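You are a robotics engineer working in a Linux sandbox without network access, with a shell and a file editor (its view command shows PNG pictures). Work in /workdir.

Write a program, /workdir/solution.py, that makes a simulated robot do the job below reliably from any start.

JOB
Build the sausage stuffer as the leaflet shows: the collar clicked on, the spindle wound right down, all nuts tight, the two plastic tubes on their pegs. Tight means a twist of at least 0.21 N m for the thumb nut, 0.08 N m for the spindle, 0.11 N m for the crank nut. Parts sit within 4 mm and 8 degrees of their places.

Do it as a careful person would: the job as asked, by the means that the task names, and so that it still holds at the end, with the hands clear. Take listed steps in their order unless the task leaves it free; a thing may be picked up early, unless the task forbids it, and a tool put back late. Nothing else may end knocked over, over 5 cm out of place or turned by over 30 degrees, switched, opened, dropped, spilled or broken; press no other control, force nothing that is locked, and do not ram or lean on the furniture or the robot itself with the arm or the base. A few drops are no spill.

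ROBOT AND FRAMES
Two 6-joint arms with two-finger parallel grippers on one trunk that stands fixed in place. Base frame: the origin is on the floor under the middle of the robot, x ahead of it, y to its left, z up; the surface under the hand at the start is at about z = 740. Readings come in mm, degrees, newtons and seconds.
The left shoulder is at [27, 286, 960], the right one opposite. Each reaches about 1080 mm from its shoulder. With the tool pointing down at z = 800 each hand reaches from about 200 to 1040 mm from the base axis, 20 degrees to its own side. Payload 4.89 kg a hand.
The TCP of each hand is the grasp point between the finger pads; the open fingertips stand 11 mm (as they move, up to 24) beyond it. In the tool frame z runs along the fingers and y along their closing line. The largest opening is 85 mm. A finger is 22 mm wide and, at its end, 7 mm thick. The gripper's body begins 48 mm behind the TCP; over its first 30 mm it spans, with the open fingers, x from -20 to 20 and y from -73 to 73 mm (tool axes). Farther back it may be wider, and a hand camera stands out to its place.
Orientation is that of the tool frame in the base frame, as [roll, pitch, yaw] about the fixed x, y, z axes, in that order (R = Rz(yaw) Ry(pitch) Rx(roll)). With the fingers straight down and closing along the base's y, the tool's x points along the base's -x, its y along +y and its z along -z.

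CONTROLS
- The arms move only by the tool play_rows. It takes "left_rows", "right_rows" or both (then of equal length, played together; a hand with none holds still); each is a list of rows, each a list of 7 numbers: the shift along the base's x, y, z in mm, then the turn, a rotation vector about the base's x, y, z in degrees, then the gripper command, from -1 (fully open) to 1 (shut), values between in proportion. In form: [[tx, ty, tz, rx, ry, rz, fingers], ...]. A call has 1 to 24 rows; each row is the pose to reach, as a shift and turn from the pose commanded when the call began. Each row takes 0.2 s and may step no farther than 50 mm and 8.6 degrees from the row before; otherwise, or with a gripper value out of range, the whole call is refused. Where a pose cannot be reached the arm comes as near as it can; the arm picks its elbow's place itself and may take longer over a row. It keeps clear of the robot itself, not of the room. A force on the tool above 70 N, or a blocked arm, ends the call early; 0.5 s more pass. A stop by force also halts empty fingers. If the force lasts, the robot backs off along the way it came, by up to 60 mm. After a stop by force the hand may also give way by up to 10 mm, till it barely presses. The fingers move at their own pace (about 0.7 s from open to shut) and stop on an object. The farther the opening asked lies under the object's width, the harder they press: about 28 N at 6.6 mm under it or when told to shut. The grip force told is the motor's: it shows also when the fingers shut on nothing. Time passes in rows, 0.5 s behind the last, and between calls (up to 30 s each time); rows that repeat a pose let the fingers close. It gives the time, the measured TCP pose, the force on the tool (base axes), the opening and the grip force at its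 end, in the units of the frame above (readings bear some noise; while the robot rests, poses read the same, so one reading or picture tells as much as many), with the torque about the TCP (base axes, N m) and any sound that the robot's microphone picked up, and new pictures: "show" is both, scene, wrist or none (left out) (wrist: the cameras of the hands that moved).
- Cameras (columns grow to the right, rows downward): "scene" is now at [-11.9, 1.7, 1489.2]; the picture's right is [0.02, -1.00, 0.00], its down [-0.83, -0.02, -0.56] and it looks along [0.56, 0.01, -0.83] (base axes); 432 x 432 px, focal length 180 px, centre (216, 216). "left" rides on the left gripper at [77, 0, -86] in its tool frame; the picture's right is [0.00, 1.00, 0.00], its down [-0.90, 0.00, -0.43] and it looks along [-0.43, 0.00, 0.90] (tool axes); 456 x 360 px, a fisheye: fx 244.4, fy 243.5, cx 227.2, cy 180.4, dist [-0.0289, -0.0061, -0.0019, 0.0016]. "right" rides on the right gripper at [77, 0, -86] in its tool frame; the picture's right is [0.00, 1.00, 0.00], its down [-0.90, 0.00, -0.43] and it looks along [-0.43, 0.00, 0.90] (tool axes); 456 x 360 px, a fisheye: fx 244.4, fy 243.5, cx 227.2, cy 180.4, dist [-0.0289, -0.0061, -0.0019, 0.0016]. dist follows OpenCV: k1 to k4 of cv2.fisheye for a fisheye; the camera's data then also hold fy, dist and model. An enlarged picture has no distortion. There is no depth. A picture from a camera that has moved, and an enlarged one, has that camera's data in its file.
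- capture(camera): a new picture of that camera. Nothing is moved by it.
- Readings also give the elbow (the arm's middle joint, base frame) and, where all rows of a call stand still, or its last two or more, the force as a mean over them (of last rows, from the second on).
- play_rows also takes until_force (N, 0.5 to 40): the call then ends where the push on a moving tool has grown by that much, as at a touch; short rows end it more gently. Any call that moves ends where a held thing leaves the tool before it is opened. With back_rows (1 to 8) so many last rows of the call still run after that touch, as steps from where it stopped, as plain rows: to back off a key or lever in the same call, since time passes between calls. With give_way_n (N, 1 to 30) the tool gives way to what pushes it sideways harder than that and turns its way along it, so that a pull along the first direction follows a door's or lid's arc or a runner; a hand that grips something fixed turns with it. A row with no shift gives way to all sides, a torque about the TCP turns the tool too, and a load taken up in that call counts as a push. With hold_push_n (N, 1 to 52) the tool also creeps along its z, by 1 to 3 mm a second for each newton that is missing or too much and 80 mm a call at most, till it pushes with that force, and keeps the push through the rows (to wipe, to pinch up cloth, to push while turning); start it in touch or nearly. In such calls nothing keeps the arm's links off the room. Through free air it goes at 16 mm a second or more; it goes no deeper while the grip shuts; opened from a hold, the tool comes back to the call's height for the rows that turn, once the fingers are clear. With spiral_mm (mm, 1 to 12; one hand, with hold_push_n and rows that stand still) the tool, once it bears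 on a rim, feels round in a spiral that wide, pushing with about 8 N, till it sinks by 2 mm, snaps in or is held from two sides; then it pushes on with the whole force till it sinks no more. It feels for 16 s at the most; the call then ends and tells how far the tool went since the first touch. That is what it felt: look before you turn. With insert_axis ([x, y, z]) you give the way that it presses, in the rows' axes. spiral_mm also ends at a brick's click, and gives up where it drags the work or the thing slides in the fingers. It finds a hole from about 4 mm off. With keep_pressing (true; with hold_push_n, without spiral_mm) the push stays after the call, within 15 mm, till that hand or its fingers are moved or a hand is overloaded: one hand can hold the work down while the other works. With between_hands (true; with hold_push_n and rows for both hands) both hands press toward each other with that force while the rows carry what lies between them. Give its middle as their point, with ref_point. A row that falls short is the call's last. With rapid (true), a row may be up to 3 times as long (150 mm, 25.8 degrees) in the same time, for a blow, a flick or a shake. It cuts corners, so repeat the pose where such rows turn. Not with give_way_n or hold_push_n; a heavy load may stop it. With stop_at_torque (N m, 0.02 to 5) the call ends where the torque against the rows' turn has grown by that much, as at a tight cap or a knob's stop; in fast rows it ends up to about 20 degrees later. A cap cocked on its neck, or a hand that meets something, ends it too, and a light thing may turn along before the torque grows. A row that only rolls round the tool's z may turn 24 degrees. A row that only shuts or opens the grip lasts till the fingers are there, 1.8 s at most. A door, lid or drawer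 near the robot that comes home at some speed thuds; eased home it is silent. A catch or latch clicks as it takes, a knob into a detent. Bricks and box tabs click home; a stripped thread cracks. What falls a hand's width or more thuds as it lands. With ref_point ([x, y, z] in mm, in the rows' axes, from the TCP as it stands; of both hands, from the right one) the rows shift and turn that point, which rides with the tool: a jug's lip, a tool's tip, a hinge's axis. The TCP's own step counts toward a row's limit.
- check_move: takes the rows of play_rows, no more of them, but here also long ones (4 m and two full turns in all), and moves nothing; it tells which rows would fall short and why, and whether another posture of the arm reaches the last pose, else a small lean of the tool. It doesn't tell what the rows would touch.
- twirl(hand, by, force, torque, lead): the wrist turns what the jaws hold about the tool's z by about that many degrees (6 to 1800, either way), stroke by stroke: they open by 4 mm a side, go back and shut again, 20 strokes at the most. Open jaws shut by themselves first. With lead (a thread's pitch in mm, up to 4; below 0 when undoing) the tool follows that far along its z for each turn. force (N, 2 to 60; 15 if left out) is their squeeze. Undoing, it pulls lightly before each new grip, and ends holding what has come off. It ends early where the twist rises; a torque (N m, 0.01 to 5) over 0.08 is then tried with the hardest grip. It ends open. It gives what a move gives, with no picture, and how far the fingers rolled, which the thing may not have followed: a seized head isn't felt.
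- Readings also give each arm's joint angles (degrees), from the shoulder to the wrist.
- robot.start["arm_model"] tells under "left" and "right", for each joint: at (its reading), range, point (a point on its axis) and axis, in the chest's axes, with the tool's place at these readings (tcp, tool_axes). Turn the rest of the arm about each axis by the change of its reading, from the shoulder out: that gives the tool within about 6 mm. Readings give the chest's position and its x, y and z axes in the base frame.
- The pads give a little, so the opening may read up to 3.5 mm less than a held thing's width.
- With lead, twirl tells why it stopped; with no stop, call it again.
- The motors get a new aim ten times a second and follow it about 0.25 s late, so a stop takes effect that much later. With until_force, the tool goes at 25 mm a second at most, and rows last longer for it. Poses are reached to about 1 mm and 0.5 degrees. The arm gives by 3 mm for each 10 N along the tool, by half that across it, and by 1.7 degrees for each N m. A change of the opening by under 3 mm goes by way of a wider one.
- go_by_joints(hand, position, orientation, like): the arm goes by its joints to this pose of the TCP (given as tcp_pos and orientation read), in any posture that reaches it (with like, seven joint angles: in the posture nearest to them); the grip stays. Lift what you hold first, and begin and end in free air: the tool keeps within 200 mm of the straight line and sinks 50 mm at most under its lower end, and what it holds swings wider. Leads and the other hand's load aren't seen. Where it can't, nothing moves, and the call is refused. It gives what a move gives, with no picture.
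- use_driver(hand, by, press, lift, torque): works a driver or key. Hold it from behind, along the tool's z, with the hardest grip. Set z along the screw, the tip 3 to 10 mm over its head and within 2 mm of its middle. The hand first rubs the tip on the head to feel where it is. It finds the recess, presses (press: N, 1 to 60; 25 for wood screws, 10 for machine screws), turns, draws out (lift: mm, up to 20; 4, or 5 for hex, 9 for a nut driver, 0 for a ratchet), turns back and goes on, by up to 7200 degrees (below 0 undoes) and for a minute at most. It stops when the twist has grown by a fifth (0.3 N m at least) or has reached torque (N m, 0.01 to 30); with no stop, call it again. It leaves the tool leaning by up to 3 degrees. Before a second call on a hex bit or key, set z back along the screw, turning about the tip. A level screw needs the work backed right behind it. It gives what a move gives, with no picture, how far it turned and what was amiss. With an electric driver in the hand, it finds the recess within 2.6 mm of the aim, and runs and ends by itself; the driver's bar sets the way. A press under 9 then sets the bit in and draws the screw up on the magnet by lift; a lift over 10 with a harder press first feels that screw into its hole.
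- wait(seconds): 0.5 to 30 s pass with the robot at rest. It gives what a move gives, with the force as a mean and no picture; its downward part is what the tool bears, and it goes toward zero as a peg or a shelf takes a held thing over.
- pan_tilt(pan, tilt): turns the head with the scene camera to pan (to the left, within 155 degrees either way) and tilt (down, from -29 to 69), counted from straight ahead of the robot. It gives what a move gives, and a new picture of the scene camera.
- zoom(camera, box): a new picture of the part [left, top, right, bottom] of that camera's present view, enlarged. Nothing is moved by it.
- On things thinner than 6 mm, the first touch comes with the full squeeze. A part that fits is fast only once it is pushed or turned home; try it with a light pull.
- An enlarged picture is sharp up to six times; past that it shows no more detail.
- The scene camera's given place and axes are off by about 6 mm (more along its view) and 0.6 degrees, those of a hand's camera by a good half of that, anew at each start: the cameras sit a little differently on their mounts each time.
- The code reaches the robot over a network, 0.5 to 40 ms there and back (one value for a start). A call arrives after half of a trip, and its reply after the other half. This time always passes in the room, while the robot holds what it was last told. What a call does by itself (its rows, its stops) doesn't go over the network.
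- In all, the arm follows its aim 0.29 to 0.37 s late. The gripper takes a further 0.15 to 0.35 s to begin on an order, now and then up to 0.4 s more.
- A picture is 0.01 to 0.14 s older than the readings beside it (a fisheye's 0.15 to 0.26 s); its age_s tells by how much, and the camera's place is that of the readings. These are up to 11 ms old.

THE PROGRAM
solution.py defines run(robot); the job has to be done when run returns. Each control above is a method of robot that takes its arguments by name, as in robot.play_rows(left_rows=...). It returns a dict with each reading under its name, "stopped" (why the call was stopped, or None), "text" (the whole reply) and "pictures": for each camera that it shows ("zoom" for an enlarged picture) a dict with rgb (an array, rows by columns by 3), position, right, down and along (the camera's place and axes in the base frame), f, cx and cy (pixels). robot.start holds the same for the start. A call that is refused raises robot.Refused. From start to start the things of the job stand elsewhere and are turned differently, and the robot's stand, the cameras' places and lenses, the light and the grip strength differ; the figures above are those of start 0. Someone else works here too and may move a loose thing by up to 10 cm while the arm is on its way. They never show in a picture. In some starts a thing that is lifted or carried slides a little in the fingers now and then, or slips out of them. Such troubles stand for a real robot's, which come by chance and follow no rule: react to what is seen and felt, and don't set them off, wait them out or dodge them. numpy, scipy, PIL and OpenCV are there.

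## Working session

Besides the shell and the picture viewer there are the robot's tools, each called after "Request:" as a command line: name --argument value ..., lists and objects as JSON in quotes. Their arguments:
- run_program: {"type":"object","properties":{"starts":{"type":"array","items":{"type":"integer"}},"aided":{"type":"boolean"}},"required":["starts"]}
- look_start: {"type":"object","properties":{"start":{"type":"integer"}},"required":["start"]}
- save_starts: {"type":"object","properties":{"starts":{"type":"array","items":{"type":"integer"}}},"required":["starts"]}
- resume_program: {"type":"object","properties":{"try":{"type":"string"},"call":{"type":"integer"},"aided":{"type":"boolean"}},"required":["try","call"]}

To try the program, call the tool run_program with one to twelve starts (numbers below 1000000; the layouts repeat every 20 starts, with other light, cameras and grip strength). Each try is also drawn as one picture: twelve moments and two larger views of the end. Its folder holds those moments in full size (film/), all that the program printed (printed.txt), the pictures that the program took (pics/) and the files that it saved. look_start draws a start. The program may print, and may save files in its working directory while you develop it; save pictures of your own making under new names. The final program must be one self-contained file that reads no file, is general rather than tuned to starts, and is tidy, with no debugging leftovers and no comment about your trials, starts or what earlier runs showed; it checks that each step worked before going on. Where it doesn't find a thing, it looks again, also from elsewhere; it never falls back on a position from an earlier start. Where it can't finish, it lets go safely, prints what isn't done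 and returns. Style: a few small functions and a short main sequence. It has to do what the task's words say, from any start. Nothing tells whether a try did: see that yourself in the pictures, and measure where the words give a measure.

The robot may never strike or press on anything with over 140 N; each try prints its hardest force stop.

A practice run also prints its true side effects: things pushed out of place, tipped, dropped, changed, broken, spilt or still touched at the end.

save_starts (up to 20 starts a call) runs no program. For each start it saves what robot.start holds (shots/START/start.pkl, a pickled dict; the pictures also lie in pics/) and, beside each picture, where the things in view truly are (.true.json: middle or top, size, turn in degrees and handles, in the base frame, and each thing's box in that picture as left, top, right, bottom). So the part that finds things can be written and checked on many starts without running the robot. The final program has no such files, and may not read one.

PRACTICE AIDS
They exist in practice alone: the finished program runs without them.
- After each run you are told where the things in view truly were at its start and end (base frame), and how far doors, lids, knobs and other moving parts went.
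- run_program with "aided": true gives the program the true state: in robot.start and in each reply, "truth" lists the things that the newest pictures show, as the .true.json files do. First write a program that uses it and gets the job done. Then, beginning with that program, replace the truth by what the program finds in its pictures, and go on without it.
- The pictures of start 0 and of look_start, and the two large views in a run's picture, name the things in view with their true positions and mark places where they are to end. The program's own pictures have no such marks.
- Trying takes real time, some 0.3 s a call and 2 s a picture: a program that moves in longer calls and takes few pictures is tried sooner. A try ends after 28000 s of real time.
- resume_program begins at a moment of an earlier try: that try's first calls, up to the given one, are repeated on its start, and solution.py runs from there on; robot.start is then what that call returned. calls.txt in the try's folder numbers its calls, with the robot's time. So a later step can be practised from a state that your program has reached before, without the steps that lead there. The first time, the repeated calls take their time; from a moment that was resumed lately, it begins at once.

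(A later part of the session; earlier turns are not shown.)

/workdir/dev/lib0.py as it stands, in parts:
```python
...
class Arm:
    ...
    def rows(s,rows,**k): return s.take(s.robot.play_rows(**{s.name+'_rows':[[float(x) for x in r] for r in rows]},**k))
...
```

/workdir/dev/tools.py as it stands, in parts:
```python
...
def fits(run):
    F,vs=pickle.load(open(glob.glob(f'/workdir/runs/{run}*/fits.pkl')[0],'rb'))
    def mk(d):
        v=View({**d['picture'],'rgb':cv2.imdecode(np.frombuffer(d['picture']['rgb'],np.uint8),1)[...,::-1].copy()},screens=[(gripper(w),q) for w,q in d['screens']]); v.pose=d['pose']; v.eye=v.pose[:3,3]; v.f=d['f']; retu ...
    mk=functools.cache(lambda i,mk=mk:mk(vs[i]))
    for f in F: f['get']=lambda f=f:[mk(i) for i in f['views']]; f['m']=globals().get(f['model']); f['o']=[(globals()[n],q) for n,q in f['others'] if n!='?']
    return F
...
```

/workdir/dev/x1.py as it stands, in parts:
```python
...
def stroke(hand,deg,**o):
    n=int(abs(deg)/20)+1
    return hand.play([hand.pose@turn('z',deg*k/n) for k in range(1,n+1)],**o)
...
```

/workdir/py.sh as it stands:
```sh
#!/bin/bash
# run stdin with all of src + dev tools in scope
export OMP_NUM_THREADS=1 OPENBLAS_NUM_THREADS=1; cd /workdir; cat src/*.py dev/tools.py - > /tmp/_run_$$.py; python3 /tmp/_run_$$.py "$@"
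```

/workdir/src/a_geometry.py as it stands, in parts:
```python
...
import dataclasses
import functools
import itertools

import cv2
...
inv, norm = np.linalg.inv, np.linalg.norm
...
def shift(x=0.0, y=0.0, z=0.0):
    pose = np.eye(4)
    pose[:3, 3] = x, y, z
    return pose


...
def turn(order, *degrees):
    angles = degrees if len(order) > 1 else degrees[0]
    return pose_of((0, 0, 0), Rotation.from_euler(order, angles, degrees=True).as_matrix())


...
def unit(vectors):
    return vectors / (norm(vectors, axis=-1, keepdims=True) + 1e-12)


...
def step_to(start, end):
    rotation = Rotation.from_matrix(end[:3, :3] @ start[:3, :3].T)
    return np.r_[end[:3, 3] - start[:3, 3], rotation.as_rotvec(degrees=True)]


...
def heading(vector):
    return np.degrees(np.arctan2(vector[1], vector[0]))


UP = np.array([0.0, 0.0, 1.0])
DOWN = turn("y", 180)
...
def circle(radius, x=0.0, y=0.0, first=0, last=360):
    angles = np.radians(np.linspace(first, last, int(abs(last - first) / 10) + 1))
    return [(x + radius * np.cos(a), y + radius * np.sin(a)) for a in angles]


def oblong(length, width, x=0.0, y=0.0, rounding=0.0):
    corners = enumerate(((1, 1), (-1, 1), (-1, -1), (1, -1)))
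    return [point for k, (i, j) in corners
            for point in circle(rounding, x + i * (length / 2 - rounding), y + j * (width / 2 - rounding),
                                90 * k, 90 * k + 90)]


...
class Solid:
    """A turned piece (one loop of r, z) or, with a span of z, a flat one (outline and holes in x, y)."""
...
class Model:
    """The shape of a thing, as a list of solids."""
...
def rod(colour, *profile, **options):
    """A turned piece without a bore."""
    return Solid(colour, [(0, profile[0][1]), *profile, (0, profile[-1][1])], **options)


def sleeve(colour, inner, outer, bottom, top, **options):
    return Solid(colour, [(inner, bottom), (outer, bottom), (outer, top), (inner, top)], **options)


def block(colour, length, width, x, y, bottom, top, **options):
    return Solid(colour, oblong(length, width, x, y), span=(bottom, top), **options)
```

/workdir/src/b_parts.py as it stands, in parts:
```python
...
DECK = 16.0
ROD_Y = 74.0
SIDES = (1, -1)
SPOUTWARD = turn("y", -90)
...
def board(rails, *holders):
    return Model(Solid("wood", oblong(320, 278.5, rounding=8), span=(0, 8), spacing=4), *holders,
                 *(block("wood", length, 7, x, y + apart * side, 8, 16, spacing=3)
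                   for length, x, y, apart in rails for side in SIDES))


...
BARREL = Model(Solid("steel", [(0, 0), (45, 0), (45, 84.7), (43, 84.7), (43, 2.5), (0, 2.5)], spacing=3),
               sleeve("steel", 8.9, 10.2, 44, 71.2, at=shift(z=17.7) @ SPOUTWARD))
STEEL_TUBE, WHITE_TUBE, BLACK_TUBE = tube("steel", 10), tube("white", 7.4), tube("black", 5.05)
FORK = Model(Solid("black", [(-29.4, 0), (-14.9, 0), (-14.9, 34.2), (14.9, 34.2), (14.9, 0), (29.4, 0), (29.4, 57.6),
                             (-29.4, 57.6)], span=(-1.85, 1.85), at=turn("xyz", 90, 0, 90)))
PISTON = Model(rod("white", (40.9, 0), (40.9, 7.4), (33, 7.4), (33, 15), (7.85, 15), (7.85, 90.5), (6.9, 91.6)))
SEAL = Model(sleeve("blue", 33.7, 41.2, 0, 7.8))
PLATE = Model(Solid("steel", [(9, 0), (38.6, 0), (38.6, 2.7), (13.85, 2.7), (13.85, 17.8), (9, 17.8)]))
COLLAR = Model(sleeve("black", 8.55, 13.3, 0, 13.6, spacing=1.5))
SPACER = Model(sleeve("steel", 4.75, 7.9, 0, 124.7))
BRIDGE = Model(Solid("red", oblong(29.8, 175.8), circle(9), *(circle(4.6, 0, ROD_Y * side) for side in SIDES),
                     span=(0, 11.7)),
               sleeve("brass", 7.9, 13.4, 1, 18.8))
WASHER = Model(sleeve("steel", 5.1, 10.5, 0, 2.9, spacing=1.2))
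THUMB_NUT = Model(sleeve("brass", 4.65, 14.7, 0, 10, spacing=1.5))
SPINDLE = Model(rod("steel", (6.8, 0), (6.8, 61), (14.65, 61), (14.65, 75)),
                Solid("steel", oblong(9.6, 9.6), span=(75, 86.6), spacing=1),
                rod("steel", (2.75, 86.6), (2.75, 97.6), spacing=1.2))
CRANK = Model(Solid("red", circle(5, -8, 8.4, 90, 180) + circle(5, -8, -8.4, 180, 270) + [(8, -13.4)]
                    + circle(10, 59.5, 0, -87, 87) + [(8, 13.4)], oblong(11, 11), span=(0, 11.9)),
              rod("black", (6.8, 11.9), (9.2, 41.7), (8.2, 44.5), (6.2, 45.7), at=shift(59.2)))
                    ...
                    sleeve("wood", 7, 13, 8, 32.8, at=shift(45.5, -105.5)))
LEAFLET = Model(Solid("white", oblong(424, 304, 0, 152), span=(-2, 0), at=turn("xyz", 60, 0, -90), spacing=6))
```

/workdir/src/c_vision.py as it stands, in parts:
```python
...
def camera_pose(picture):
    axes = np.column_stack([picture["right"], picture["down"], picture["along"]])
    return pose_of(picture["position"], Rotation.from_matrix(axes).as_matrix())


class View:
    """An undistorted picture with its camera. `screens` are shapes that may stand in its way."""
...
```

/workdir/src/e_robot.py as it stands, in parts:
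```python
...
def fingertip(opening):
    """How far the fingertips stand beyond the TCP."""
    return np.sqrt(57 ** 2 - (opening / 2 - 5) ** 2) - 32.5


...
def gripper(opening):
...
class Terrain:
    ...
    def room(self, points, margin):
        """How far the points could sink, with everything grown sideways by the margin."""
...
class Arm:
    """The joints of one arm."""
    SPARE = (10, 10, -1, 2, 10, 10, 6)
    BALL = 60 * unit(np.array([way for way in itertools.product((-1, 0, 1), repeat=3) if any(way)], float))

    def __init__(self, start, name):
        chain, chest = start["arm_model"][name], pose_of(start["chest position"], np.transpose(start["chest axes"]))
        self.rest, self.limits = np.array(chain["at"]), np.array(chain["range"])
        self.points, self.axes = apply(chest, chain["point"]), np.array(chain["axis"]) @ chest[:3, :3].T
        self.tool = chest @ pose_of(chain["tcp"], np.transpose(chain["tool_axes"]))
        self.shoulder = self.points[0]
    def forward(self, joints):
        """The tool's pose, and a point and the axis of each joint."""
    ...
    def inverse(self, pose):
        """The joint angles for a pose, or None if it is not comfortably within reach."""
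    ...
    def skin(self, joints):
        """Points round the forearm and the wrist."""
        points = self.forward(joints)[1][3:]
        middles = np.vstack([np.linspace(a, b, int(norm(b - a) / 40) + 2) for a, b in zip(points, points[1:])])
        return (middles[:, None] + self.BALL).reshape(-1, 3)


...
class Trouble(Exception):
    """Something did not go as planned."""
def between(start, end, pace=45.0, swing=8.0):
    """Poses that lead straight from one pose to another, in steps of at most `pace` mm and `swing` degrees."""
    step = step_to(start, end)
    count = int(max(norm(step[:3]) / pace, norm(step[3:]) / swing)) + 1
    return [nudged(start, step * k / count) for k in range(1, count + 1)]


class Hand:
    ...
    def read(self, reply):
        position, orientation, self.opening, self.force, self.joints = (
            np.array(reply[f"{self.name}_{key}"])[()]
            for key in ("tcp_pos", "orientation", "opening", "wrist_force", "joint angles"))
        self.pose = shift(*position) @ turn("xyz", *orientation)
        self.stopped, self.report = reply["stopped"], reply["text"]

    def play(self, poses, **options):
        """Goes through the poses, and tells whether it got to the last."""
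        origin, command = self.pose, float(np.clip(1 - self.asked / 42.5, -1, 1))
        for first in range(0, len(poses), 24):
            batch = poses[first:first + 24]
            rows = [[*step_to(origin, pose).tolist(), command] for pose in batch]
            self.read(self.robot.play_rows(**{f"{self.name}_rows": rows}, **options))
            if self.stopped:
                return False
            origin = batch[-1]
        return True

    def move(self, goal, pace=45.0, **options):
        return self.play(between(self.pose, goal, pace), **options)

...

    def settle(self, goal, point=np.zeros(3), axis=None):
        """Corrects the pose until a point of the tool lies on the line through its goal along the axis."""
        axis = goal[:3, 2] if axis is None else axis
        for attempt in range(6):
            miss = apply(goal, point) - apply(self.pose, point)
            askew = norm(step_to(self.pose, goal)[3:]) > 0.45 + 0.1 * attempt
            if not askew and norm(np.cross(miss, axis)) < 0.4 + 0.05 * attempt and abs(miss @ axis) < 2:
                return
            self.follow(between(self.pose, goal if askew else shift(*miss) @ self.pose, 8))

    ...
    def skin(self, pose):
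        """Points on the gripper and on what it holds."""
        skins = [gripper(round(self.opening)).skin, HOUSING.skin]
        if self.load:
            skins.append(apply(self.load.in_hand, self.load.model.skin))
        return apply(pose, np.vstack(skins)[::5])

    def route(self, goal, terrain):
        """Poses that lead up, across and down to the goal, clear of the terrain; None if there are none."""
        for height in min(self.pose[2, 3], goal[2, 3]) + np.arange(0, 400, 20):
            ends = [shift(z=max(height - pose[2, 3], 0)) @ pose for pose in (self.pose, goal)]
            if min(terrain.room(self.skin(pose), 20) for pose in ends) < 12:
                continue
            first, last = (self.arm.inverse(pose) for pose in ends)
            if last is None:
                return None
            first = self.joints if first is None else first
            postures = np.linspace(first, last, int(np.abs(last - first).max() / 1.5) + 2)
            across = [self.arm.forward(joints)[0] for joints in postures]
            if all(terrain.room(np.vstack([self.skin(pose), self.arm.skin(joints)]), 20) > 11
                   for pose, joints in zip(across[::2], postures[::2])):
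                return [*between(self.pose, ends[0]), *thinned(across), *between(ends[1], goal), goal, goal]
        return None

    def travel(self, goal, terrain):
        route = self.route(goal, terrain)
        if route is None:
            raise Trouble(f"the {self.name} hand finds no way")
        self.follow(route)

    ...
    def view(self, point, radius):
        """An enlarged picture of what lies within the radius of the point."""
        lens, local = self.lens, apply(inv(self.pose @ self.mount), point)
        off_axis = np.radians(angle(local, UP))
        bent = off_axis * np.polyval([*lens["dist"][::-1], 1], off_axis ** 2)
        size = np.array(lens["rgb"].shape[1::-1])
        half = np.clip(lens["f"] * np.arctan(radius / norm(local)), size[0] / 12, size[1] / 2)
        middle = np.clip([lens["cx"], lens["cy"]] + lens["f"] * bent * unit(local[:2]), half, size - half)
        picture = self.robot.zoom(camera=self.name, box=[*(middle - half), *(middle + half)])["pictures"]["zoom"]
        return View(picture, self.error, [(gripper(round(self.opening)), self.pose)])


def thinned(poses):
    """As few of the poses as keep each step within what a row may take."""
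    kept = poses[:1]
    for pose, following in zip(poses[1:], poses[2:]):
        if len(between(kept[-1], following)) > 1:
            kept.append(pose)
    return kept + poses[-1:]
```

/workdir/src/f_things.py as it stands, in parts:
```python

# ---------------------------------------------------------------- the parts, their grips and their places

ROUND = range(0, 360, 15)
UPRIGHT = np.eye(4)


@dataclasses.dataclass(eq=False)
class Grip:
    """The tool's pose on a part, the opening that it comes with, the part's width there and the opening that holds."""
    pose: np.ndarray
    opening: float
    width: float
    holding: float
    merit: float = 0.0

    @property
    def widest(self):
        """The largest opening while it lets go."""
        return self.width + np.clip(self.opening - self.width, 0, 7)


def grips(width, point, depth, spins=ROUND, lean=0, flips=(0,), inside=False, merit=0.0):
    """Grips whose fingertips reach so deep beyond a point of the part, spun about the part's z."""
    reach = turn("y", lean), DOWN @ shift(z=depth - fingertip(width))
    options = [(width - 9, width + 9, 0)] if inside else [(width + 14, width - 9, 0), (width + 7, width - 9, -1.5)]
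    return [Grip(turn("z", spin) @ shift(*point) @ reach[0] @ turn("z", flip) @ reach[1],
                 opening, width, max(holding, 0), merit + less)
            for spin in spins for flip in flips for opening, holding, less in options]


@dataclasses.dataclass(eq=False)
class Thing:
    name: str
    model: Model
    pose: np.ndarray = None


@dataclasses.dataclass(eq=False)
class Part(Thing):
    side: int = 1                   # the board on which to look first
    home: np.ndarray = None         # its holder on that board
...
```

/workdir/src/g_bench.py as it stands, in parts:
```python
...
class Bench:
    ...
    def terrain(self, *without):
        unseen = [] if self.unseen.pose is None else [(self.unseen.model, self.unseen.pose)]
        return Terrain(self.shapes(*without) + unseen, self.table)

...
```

View /workdir/v/a.png

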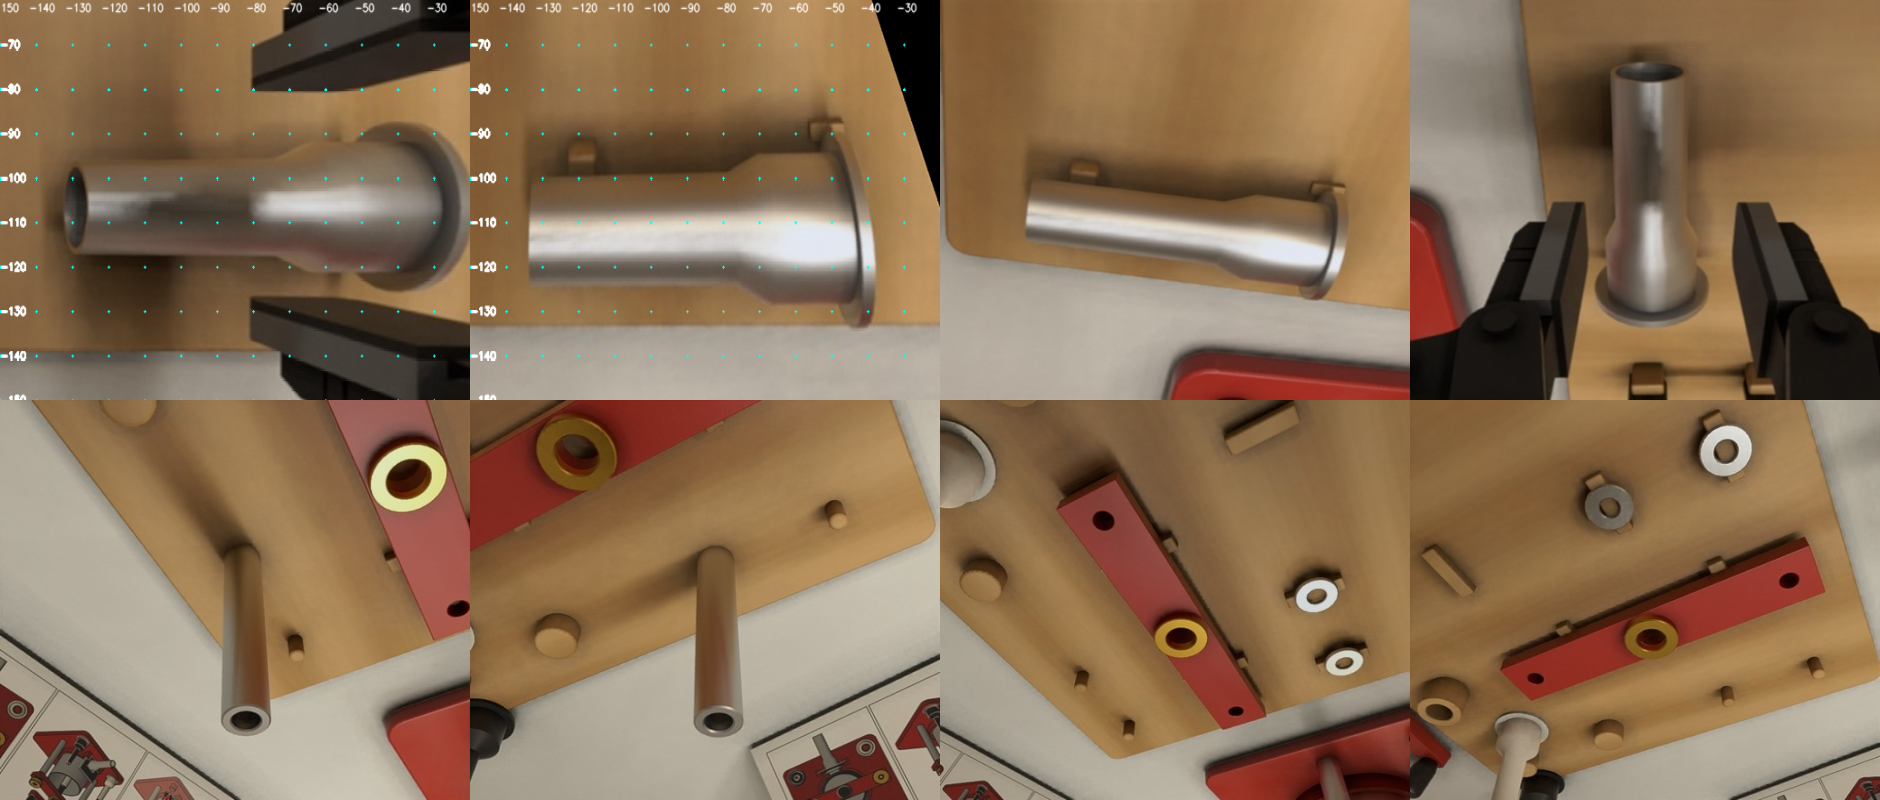

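```bash
cd /workdir && cp -r src /tmp/src_old && python3 - <<'EOF'
def sub(p,a,b,n=1):
    s=open(p).read(); assert a in s,(p,a); open(p,'w').write(s.replace(a,b) if n==0 else s.replace(a,b,n))
def cut(p,a,b,new):
    s=open(p).read(); i=s.index(a); j=s.index(b,i) if b else len(s); open(p,'w').write(s[:i]+new+s[j:])
p='src/a_geometry.py'
sub(p,'import functools\n','import functools\nimport heapq\n')
sub(p,'''UP = np.array([0.0, 0.0, 1.0])''','''def best_first(options, *costs):
    """The options with their summed costs, cheapest first; a cost is asked only while the option may be the best."""
    heap = [(0.0, 0, k) for k in range(len(options))]
    while heap:
        total, asked, k = heapq.heappop(heap)
        if asked == len(costs):
            yield options[k], total
        elif (cost := costs[asked](options[k])) < np.inf:
            heapq.heappush(heap, (total + cost, asked + 1, k))


UP = np.array([0.0, 0.0, 1.0])''')
p='src/b_parts.py'
cut(p,'THUMB_NUT =','SPINDLE =','''THUMB_NUT = Model(Solid("brass", [(4.75, 0), (7.6, 0), (7.6, 4.7), (14.7, 4.7), (14.7, 14.6), (4.75, 14.6)], spacing=1.5))
''')
cut(p,'CRANK = Model','LEAFLET =','''CRANK = Model(Solid("red", circle(6.3, -7.5, 7, 86, 180) + circle(6.3, -7.5, -7, 180, 274) + circle(7, 62.5, -2.3, -86, 0)
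                    + circle(7, 62.5, 2.3, 0, 86), oblong(11.6, 11.6), span=(0, 11.5), spacing=1.5),
              rod("black", (6.3, 11.5), (8.4, 23.2), (9.2, 41.6), (8.4, 43.7), (7, 45.2), at=shift(60.2)))
CRANK_NUT = Model(rod("black", (13, 0), (12.9, 13.6), (11.3, 15.8), spacing=1.5))
LEFT_BOARD = board([(92, -93.2, 73.8, 29.7), (73, 9.4, 73.8, 25.2)], block("wood", 7, 16, -118, -106, 8, 15),
                   *(block("wood", 9, 4, -49, -106 + 13.5 * side, 8, 12) for side in SIDES),
                   *(block("wood", 6, 12, 21 + 5.5 * side, y, 8, 20) for y in (-64, -108) for side in SIDES))
RIGHT_BOARD = board([(30, -19.8, 76.7, 27.5), (41, 50.8, 34.2, 44.9), (34, -23.5, -65.1, 25)],
                    *(rod("wood", (9.5, 8), (9.5, 24), at=shift(125.1, y)) for y in (-35.4, -105.2)),
                    *(rod("wood", (3.5, 8), (3.5, 24), at=shift(125.3, 76.7 + 27.5 * side)) for side in SIDES),
                    sleeve("wood", 7.6, 13, 8, 32.8, at=shift(45.5, -105.5)))
''')
p='src/e_robot.py'
cut(p,'    def play(self','    def move(','''    def rows(self, origin, poses):
        command = float(np.clip(1 - self.asked / 42.5, -1, 1))
        return {f"{self.name}_rows": [[*step_to(origin, pose).tolist(), command] for pose in poses]}

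    def reaches(self, poses):
        """Whether the robot itself agrees that the arm can go through the poses."""
        some = poses[::-(len(poses) // 24 + 1)][::-1]
        try:
            return "fall short" not in self.robot.check_move(**self.rows(self.pose, some))["text"]
        except self.robot.Refused:
            return False

    def play(self, poses, **options):
        """Goes through the poses, and tells whether it got to the last."""
        origin = self.pose
        for first in range(0, len(poses), 24):
            batch = poses[first:first + 24]
            self.read(self.robot.play_rows(**self.rows(origin, batch), **options))
            if self.load and abs(self.opening - self.grip.width) > 5:
                raise Trouble(f"the {self.load.name} has slipped out of the fingers")
            if self.stopped:
                return False
            if "hold_push_n" not in options and norm(step_to(self.pose, batch[-1])) > 8:
                raise Trouble(f"the {self.name} hand fell short of its aim")
            origin = batch[-1]
        return True

''')
sub(p,'''    def settle(self''','''    def press(self, way, force, rows=6, **options):
        self.play([self.pose] * rows, hold_push_n=force, insert_axis=unit(way).tolist(), **options)

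    def roll(self, joint, **options):
        """Turns the tool about its own axis until the last joint reads so."""
        change = joint - self.joints[6]
        steps = np.linspace(0, change, int(abs(change) / 20) + 2)[1:]
        return self.play([self.pose @ turn("z", a) for a in steps], **options)

    def twirl(self, **options):
        """Turns what the fingers hold, stroke by stroke. Returns how far, and whether it has become tight."""
        reply = self.robot.twirl(hand=self.name, **options)
        self.read(reply)
        self.asked = self.opening
        return float(reply["fingers rolled"]), "rose to the torque" in (self.stopped or "")

    def settle(self''')
cut(p,'    def route(self','    def travel(','''    def route(self, goal, terrain, *then):
        """Poses that lead up, across and down to the goal, clear of the terrain; None if there are none.

        The arm must also be able to go on through the poses `then`.
        """
        for height in min(self.pose[2, 3], goal[2, 3]) + np.arange(0, 400, 20):
            ends = [shift(z=max(height - pose[2, 3], 0)) @ pose for pose in (self.pose, goal)]
            if min(terrain.room(self.skin(pose), 20) for pose in ends) < 12:
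                continue
            first, last = (self.arm.inverse(pose) for pose in ends)
            if last is None:
                return None
            first = self.joints if first is None else first
            postures = np.linspace(first, last, int(np.abs(last - first).max() / 1.5) + 2)
            across = [self.arm.forward(joints)[0] for joints in postures]
            if all(terrain.room(np.vstack([self.skin(pose), self.arm.skin(joints)]), 20) > 11
                   for pose, joints in zip(across[::2], postures[::2])):
                route = [*between(self.pose, ends[0]), *thinned(across), *between(ends[1], goal)]
                return [*route, goal, goal] if self.reaches([*route, *then]) else None
        return None

''')
sub(p,'''        return View(picture, self.error, [(gripper(round(self.opening)), self.pose)])''','''        return View(picture, self.error, [(gripper(round(self.opening)), self.pose)])''')
sub(p,"SPARE = (10, 10, -1, 2, 10, 10, 6)","SPARE = (10, 10, -1, 3, 10, 10, 6)")
open('src/f_things.py','w').write('''

# ---------------------------------------------------------------- the parts, their grips and their places

ROUND = range(0, 360, 15)
UPRIGHT = np.eye(4)
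LEANS = (0, 15, -15, 30, -30, 45, -45, 60, -60, 75, -75, 90, -90)


@dataclasses.dataclass(eq=False)
class Grip:
    """The tool's pose on a part, the opening that it comes with, the part's width there and the opening that holds."""
    pose: np.ndarray
    opening: float
    width: float
    holding: float
    cost: float

    @property
    def parting(self):
        """The opening that lets go."""
        return self.width + np.clip(self.opening - self.width, -7, 7)


def grips(width, point, depths, leans=(0,), spins=(0,), flips=(0,), cost=0.0, about=UPRIGHT, inside=False):
    """Grips whose fingertips reach so deep beyond a point of the part, leaned about the line on which they close."""
    options = [(width - 9, width + 9, 0)] if inside else [(width + 14, width - 9, 0), (width + 7, width - 9, 1.5)]
    return [Grip(about @ turn("z", spin) @ shift(*point) @ turn("y", lean) @ turn("z", flip) @ DOWN
                 @ shift(z=depth - fingertip(width)), opening, width, max(holding, 0), cost + more + 1.5 * rank)
            for rank, depth in enumerate(depths) for lean in leans for spin in spins for flip in flips
            for opening, holding, more in options]


def leaned(width, point, depths=(4, 0), leans=LEANS, cost=6.0, **options):
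    """Second-best grips, for a part that has fallen over or lies where a straight one is not to be had."""
    return grips(width, point, depths, leans, cost=cost, **options)


def lying(*degrees):
    return [turn("y", degree) for degree in degrees]


@dataclasses.dataclass(eq=False)
class Thing:
    name: str
    model: Model
    pose: np.ndarray = None


@dataclasses.dataclass(eq=False)
class Part(Thing):
    side: int = 1                   # the board on which to look first, and the hand that puts it in
    home: np.ndarray = None         # its holder on that board
    rests: tuple = (UPRIGHT,)       # the ways in which it may lie, the best first
    turns: tuple = ROUND            # turns about its z that leave it the same
    grips: list = ()
    host: Thing = None              # the thing that guides it
    seat: np.ndarray = None         # its place, from the host's axis and the table; it goes in along its -z
    entry: float = 0.0              # how far from its place it first meets the others
    drop: float = 0.0               # how far above its place the fingers let it go, or its thread begins
    pitch: float = 0.0
    torque: float = 0.0
    in_hand: np.ndarray = None
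    last_seen: np.ndarray = None
    placed: bool = False


def leaflet_parts(base):
    """The parts in the order of the leaflet."""
    both = (0, 180)

    def plastic_tube(name, model, width, side):
        return Part(name, model, side=-1, rests=(UPRIGHT, *lying(-98)), host=base, seat=shift(-68, 73 * side, DECK),
                    entry=15.5, grips=grips(width, (0, 0, 84.7), [26]) + leaned(width, (0, 0, 48), (4, 1)))

    barrel = Part("barrel", BARREL, turns=(0,), host=base, seat=shift(z=DECK), entry=16.5,
                  grips=grips(3.5, (0, 44, 84.7), [28], flips=both)
                  + grips(3.5, (0, 44, 84.7), [28], spins=(180, -90), flips=both, cost=1))
    piston = Part("piston", PISTON, home=shift(112.7, 74.4, 8), rests=(UPRIGHT, *lying(-111)), host=barrel,
                  seat=shift(z=20), entry=81, grips=grips(15.7, (0, 0, 91.6), [26]) + leaned(15.7, (0, 0, 55)))
    bridge = Part("bridge", BRIDGE, side=-1, rests=(UPRIGHT, *lying(90)), turns=both, host=base, seat=shift(z=141.2),
                  entry=30, grips=[grip for y in range(-60, 61, 20) for grip in
                                   grips(29.8, (y, 0, 11.7), (9.5, 7, 5), spins=[90], cost=abs(y) / 15)]
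                  + leaned(26.8, (0, 0, 18.8), (6,), (0,), spins=range(0, 180, 30)))
    spindle = Part("spindle", SPINDLE, side=-1, rests=(UPRIGHT, *lying(-83)), host=bridge, seat=shift(z=113.6),
                   entry=46.6, drop=46.6, pitch=12, torque=0.2,
                   grips=grips(29.3, (0, 0, 75), [12]) + leaned(29.3, (0, 0, 68)))
    return [
        barrel,
        Part("steel tube", STEEL_TUBE, home=shift(-47.5, -106, 26) @ SPOUTWARD, rests=(*lying(-95), UPRIGHT),
             host=barrel, seat=shift(-49.5, 0, 34) @ SPOUTWARD, entry=22,
             grips=grips(20, (0, 0, 50), [6.5], [90], flips=both) + leaned(20, (0, 0, 55), flips=both)),
        Part("fork", FORK, home=shift(21, -85.7, 8), rests=(*lying(90), UPRIGHT), turns=both, host=base,
             seat=shift(-57.65, 0, DECK), entry=20,
             grips=grips(58.8, (0, 0, 57.6), [18]) + leaned(58.8, (0, 0, 46), (0, -4))),
        piston,
        Part("seal", SEAL, host=barrel, seat=shift(z=27.4), entry=73.5, drop=38.5,
             grips=grips(49.7, (0, 0, 7.8), (6, 5, 4), inside=True)
             + leaned(8.5, (0, 37.4, 4), (2, 0), LEANS[:5], flips=both)),
        Part("seal plate", PLATE, host=piston, seat=shift(z=37), entry=74.5, drop=18.5,
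             grips=grips(27.7, (0, 0, 17.8), [9]) + leaned(27.7, (0, 0, 13), (3,), LEANS[1:5])),
        Part("collar", COLLAR, rests=(UPRIGHT, *lying(-90)), host=piston, seat=shift(z=55), entry=56.5, drop=5,
             grips=grips(26.6, (0, 0, 13.6), (8, 6)) + leaned(26.6, (0, 0, 6.8), (2, -1), LEANS[1:])),
        *(Part("spacer", SPACER, side=-1, home=shift(125.3, 76.7 + 27.5 * side, 8), rests=(*lying(-90), UPRIGHT),
               host=base, seat=shift(0, ROD_Y * side, DECK), entry=155.3,
               grips=grips(15.8, (0, 0, 124.7), [28]) + leaned(15.8, (0, 0, 85), (0, -2))) for side in SIDES),
        bridge,
        *(Part("washer", WASHER, side=-1, home=shift(-19.5, 76.7 + 27.5 * side, 16), host=base,
               seat=shift(0, ROD_Y * side, 153), entry=18.5, drop=3.5,
               grips=grips(21, (0, 0, 0), (2, -0.6))) for side in SIDES),
        *(Part("thumb nut", THUMB_NUT, side=-1, rests=(UPRIGHT, *lying(-35, -90)), host=base,
               seat=shift(0, ROD_Y * side, 155.9), entry=15.5, drop=7, pitch=1, torque=0.32,
               grips=grips(29.4, (0, 0, 14.6), (9, 7)) + leaned(29.4, (0, 0, 9.6), leans=LEANS[1:])) for side in SIDES),
        spindle,
        Part("crank", CRANK, side=-1, rests=(UPRIGHT, turn("x", 90), turn("x", -90)), turns=(0,), host=spindle,
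             seat=shift(z=188.6) @ turn("z", -90), entry=11.6,
             grips=grips(26.6, (0, 0, 11.5), (9, 7), flips=both) + leaned(24, (25, 0, 6), (3, 0), LEANS[:5], flips=both)
             + leaned(17.8, (0, 0, 34), (4, 0), about=shift(60.2), spins=range(0, 360, 30), cost=9)),
        Part("crank nut", CRANK_NUT, side=-1, rests=(UPRIGHT, *lying(-90)), host=spindle, seat=shift(z=200.1),
             entry=11.2, drop=7, pitch=1, torque=0.17,
             grips=grips(25.9, (0, 0, 15.8), (12, 9)) + leaned(25.9, (0, 0, 8), (3, 0), LEANS[1:])),
        plastic_tube("white tube", WHITE_TUBE, 14.8, 1),
        plastic_tube("black tube", BLACK_TUBE, 10.1, -1)]


SEARCH_ORDER = (BARREL, PISTON, SEAL, PLATE, STEEL_TUBE, FORK, COLLAR, BRIDGE, CRANK, SPACER, BLACK_TUBE, THUMB_NUT,
                CRANK_NUT, WASHER, WHITE_TUBE, SPINDLE)
''')
EOF
```

```text
(no output)
```

```bash
cd /workdir && sed -i 's/grips=grips(3.5, (0, 44, 84.7), \[28\], flips=both)$/grips=grips(3.5, (0, 44, 84.7), [28], spins=ROUND, flips=both))/; /spins=(180, -90), flips=both, cost=1))/d' src/f_things.py && cp -r src /tmp/src_new && cp /tmp/src_old/*.py src/ && ./py.sh <<'EOF'
F=fits('019')
for k in (18,19,20,22,26,28,32,36,40,44,48,55,59,12,16):
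    for v in F[k]['get']()[-1:]:
        T=v.screens[0][1]; M=inv(T)@camera_pose(v.picture)
        print(k,F[k]['caller'],F[k]['model'],M[:3,3],'yaw %.0f'%heading(T[:3,0]), 'in hand',(inv(T)@F[k]['pose'])[:3,3] if F[k]['caller']=='check_load' else '')
EOF
cp /tmp/src_new/*.py src/
```

```text
18 measure SPACER [ 76.73   1.16 -84.99] yaw 157 in hand 
19 measure SPACER [ 75.8    0.43 -85.14] yaw -168 in hand 
20 check_load SPACER [ 75.45   0.09 -84.8 ] yaw -134 in hand [ -0.72   0.79 121.6 ]
22 measure SPACER [ 76.43   0.91 -85.  ] yaw 152 in hand 
26 measure BRIDGE [ 76.48   0.95 -84.87] yaw 153 in hand 
28 check_load BRIDGE [ 75.67  -0.71 -84.93] yaw -89 in hand [ 0.25  0.12 25.34]
32 check_load WASHER [ 75.4    0.02 -85.04] yaw -134 in hand [-0.3   0.63 23.83]
36 check_load WASHER [ 75.66   0.68 -85.17] yaw -173 in hand [-2.21  1.25 21.83]
40 check_load THUMB_NUT [ 75.91   0.71 -84.9 ] yaw 175 in hand [-0.63  0.93 27.22]
44 check_load THUMB_NUT [ 75.94   1.13 -85.21] yaw -179 in hand [ 0.32  1.42 27.02]
48 check_load SPINDLE [ 75.61   0.08 -84.7 ] yaw -152 in hand [-3.23  0.49 87.11]
55 check_load WHITE_TUBE [ 75.72   0.61 -84.9 ] yaw -167 in hand [-0.29  0.79 82.55]
59 check_load BLACK_TUBE [ 75.67   0.41 -85.  ] yaw -149 in hand [-2.53  0.85 82.41]
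12 check_load PLATE [ 76.5   -0.98 -85.5 ] yaw -56 in hand [ 0.35 -1.28 32.06]
16 check_load COLLAR [ 76.18   0.72 -85.47] yaw 157 in hand [ 0.04  0.45 29.79]
```

```bash
cd /workdir; ls; ls src dev /tmp/src_old /tmp/src_new; wc -l src/*
```

```text
build.py
dev
dev.py
lg.sh
mont.py
pics
py.sh
runs
shots
solution.py
src
start0
v
/tmp/src_new:
a_geometry.py
b_parts.py
c_vision.py
d_finding.py
e_robot.py
f_things.py
g_bench.py
h_work.py

/tmp/src_old:
a_geometry.py
b_parts.py
c_vision.py
d_finding.py
e_robot.py
f_things.py
g_bench.py
h_work.py

dev:
cal2.pkl
cams2.pkl
cams2f.pkl
cams3.pkl
colours.pkl
e1.py
e2.py
e3.py
e4.py
found0.pkl
found10.pkl
frames.pkl
jointfit.py
leaf.pkl
lib0.py
log.py
par.sh
set.pkl
shapes.py
show.py
t_base.py
t_parts.py
tools.py
wrap.py
x1.py

src:
a_geometry.py
b_parts.py
c_vision.py
d_finding.py
e_robot.py
f_things.py
g_bench.py
h_work.py
  227 src/a_geometry.py
   62 src/b_parts.py
  149 src/c_vision.py
  159 src/d_finding.py
  250 src/e_robot.py
  126 src/f_things.py
  139 src/g_bench.py
  201 src/h_work.py
 1313 total
```

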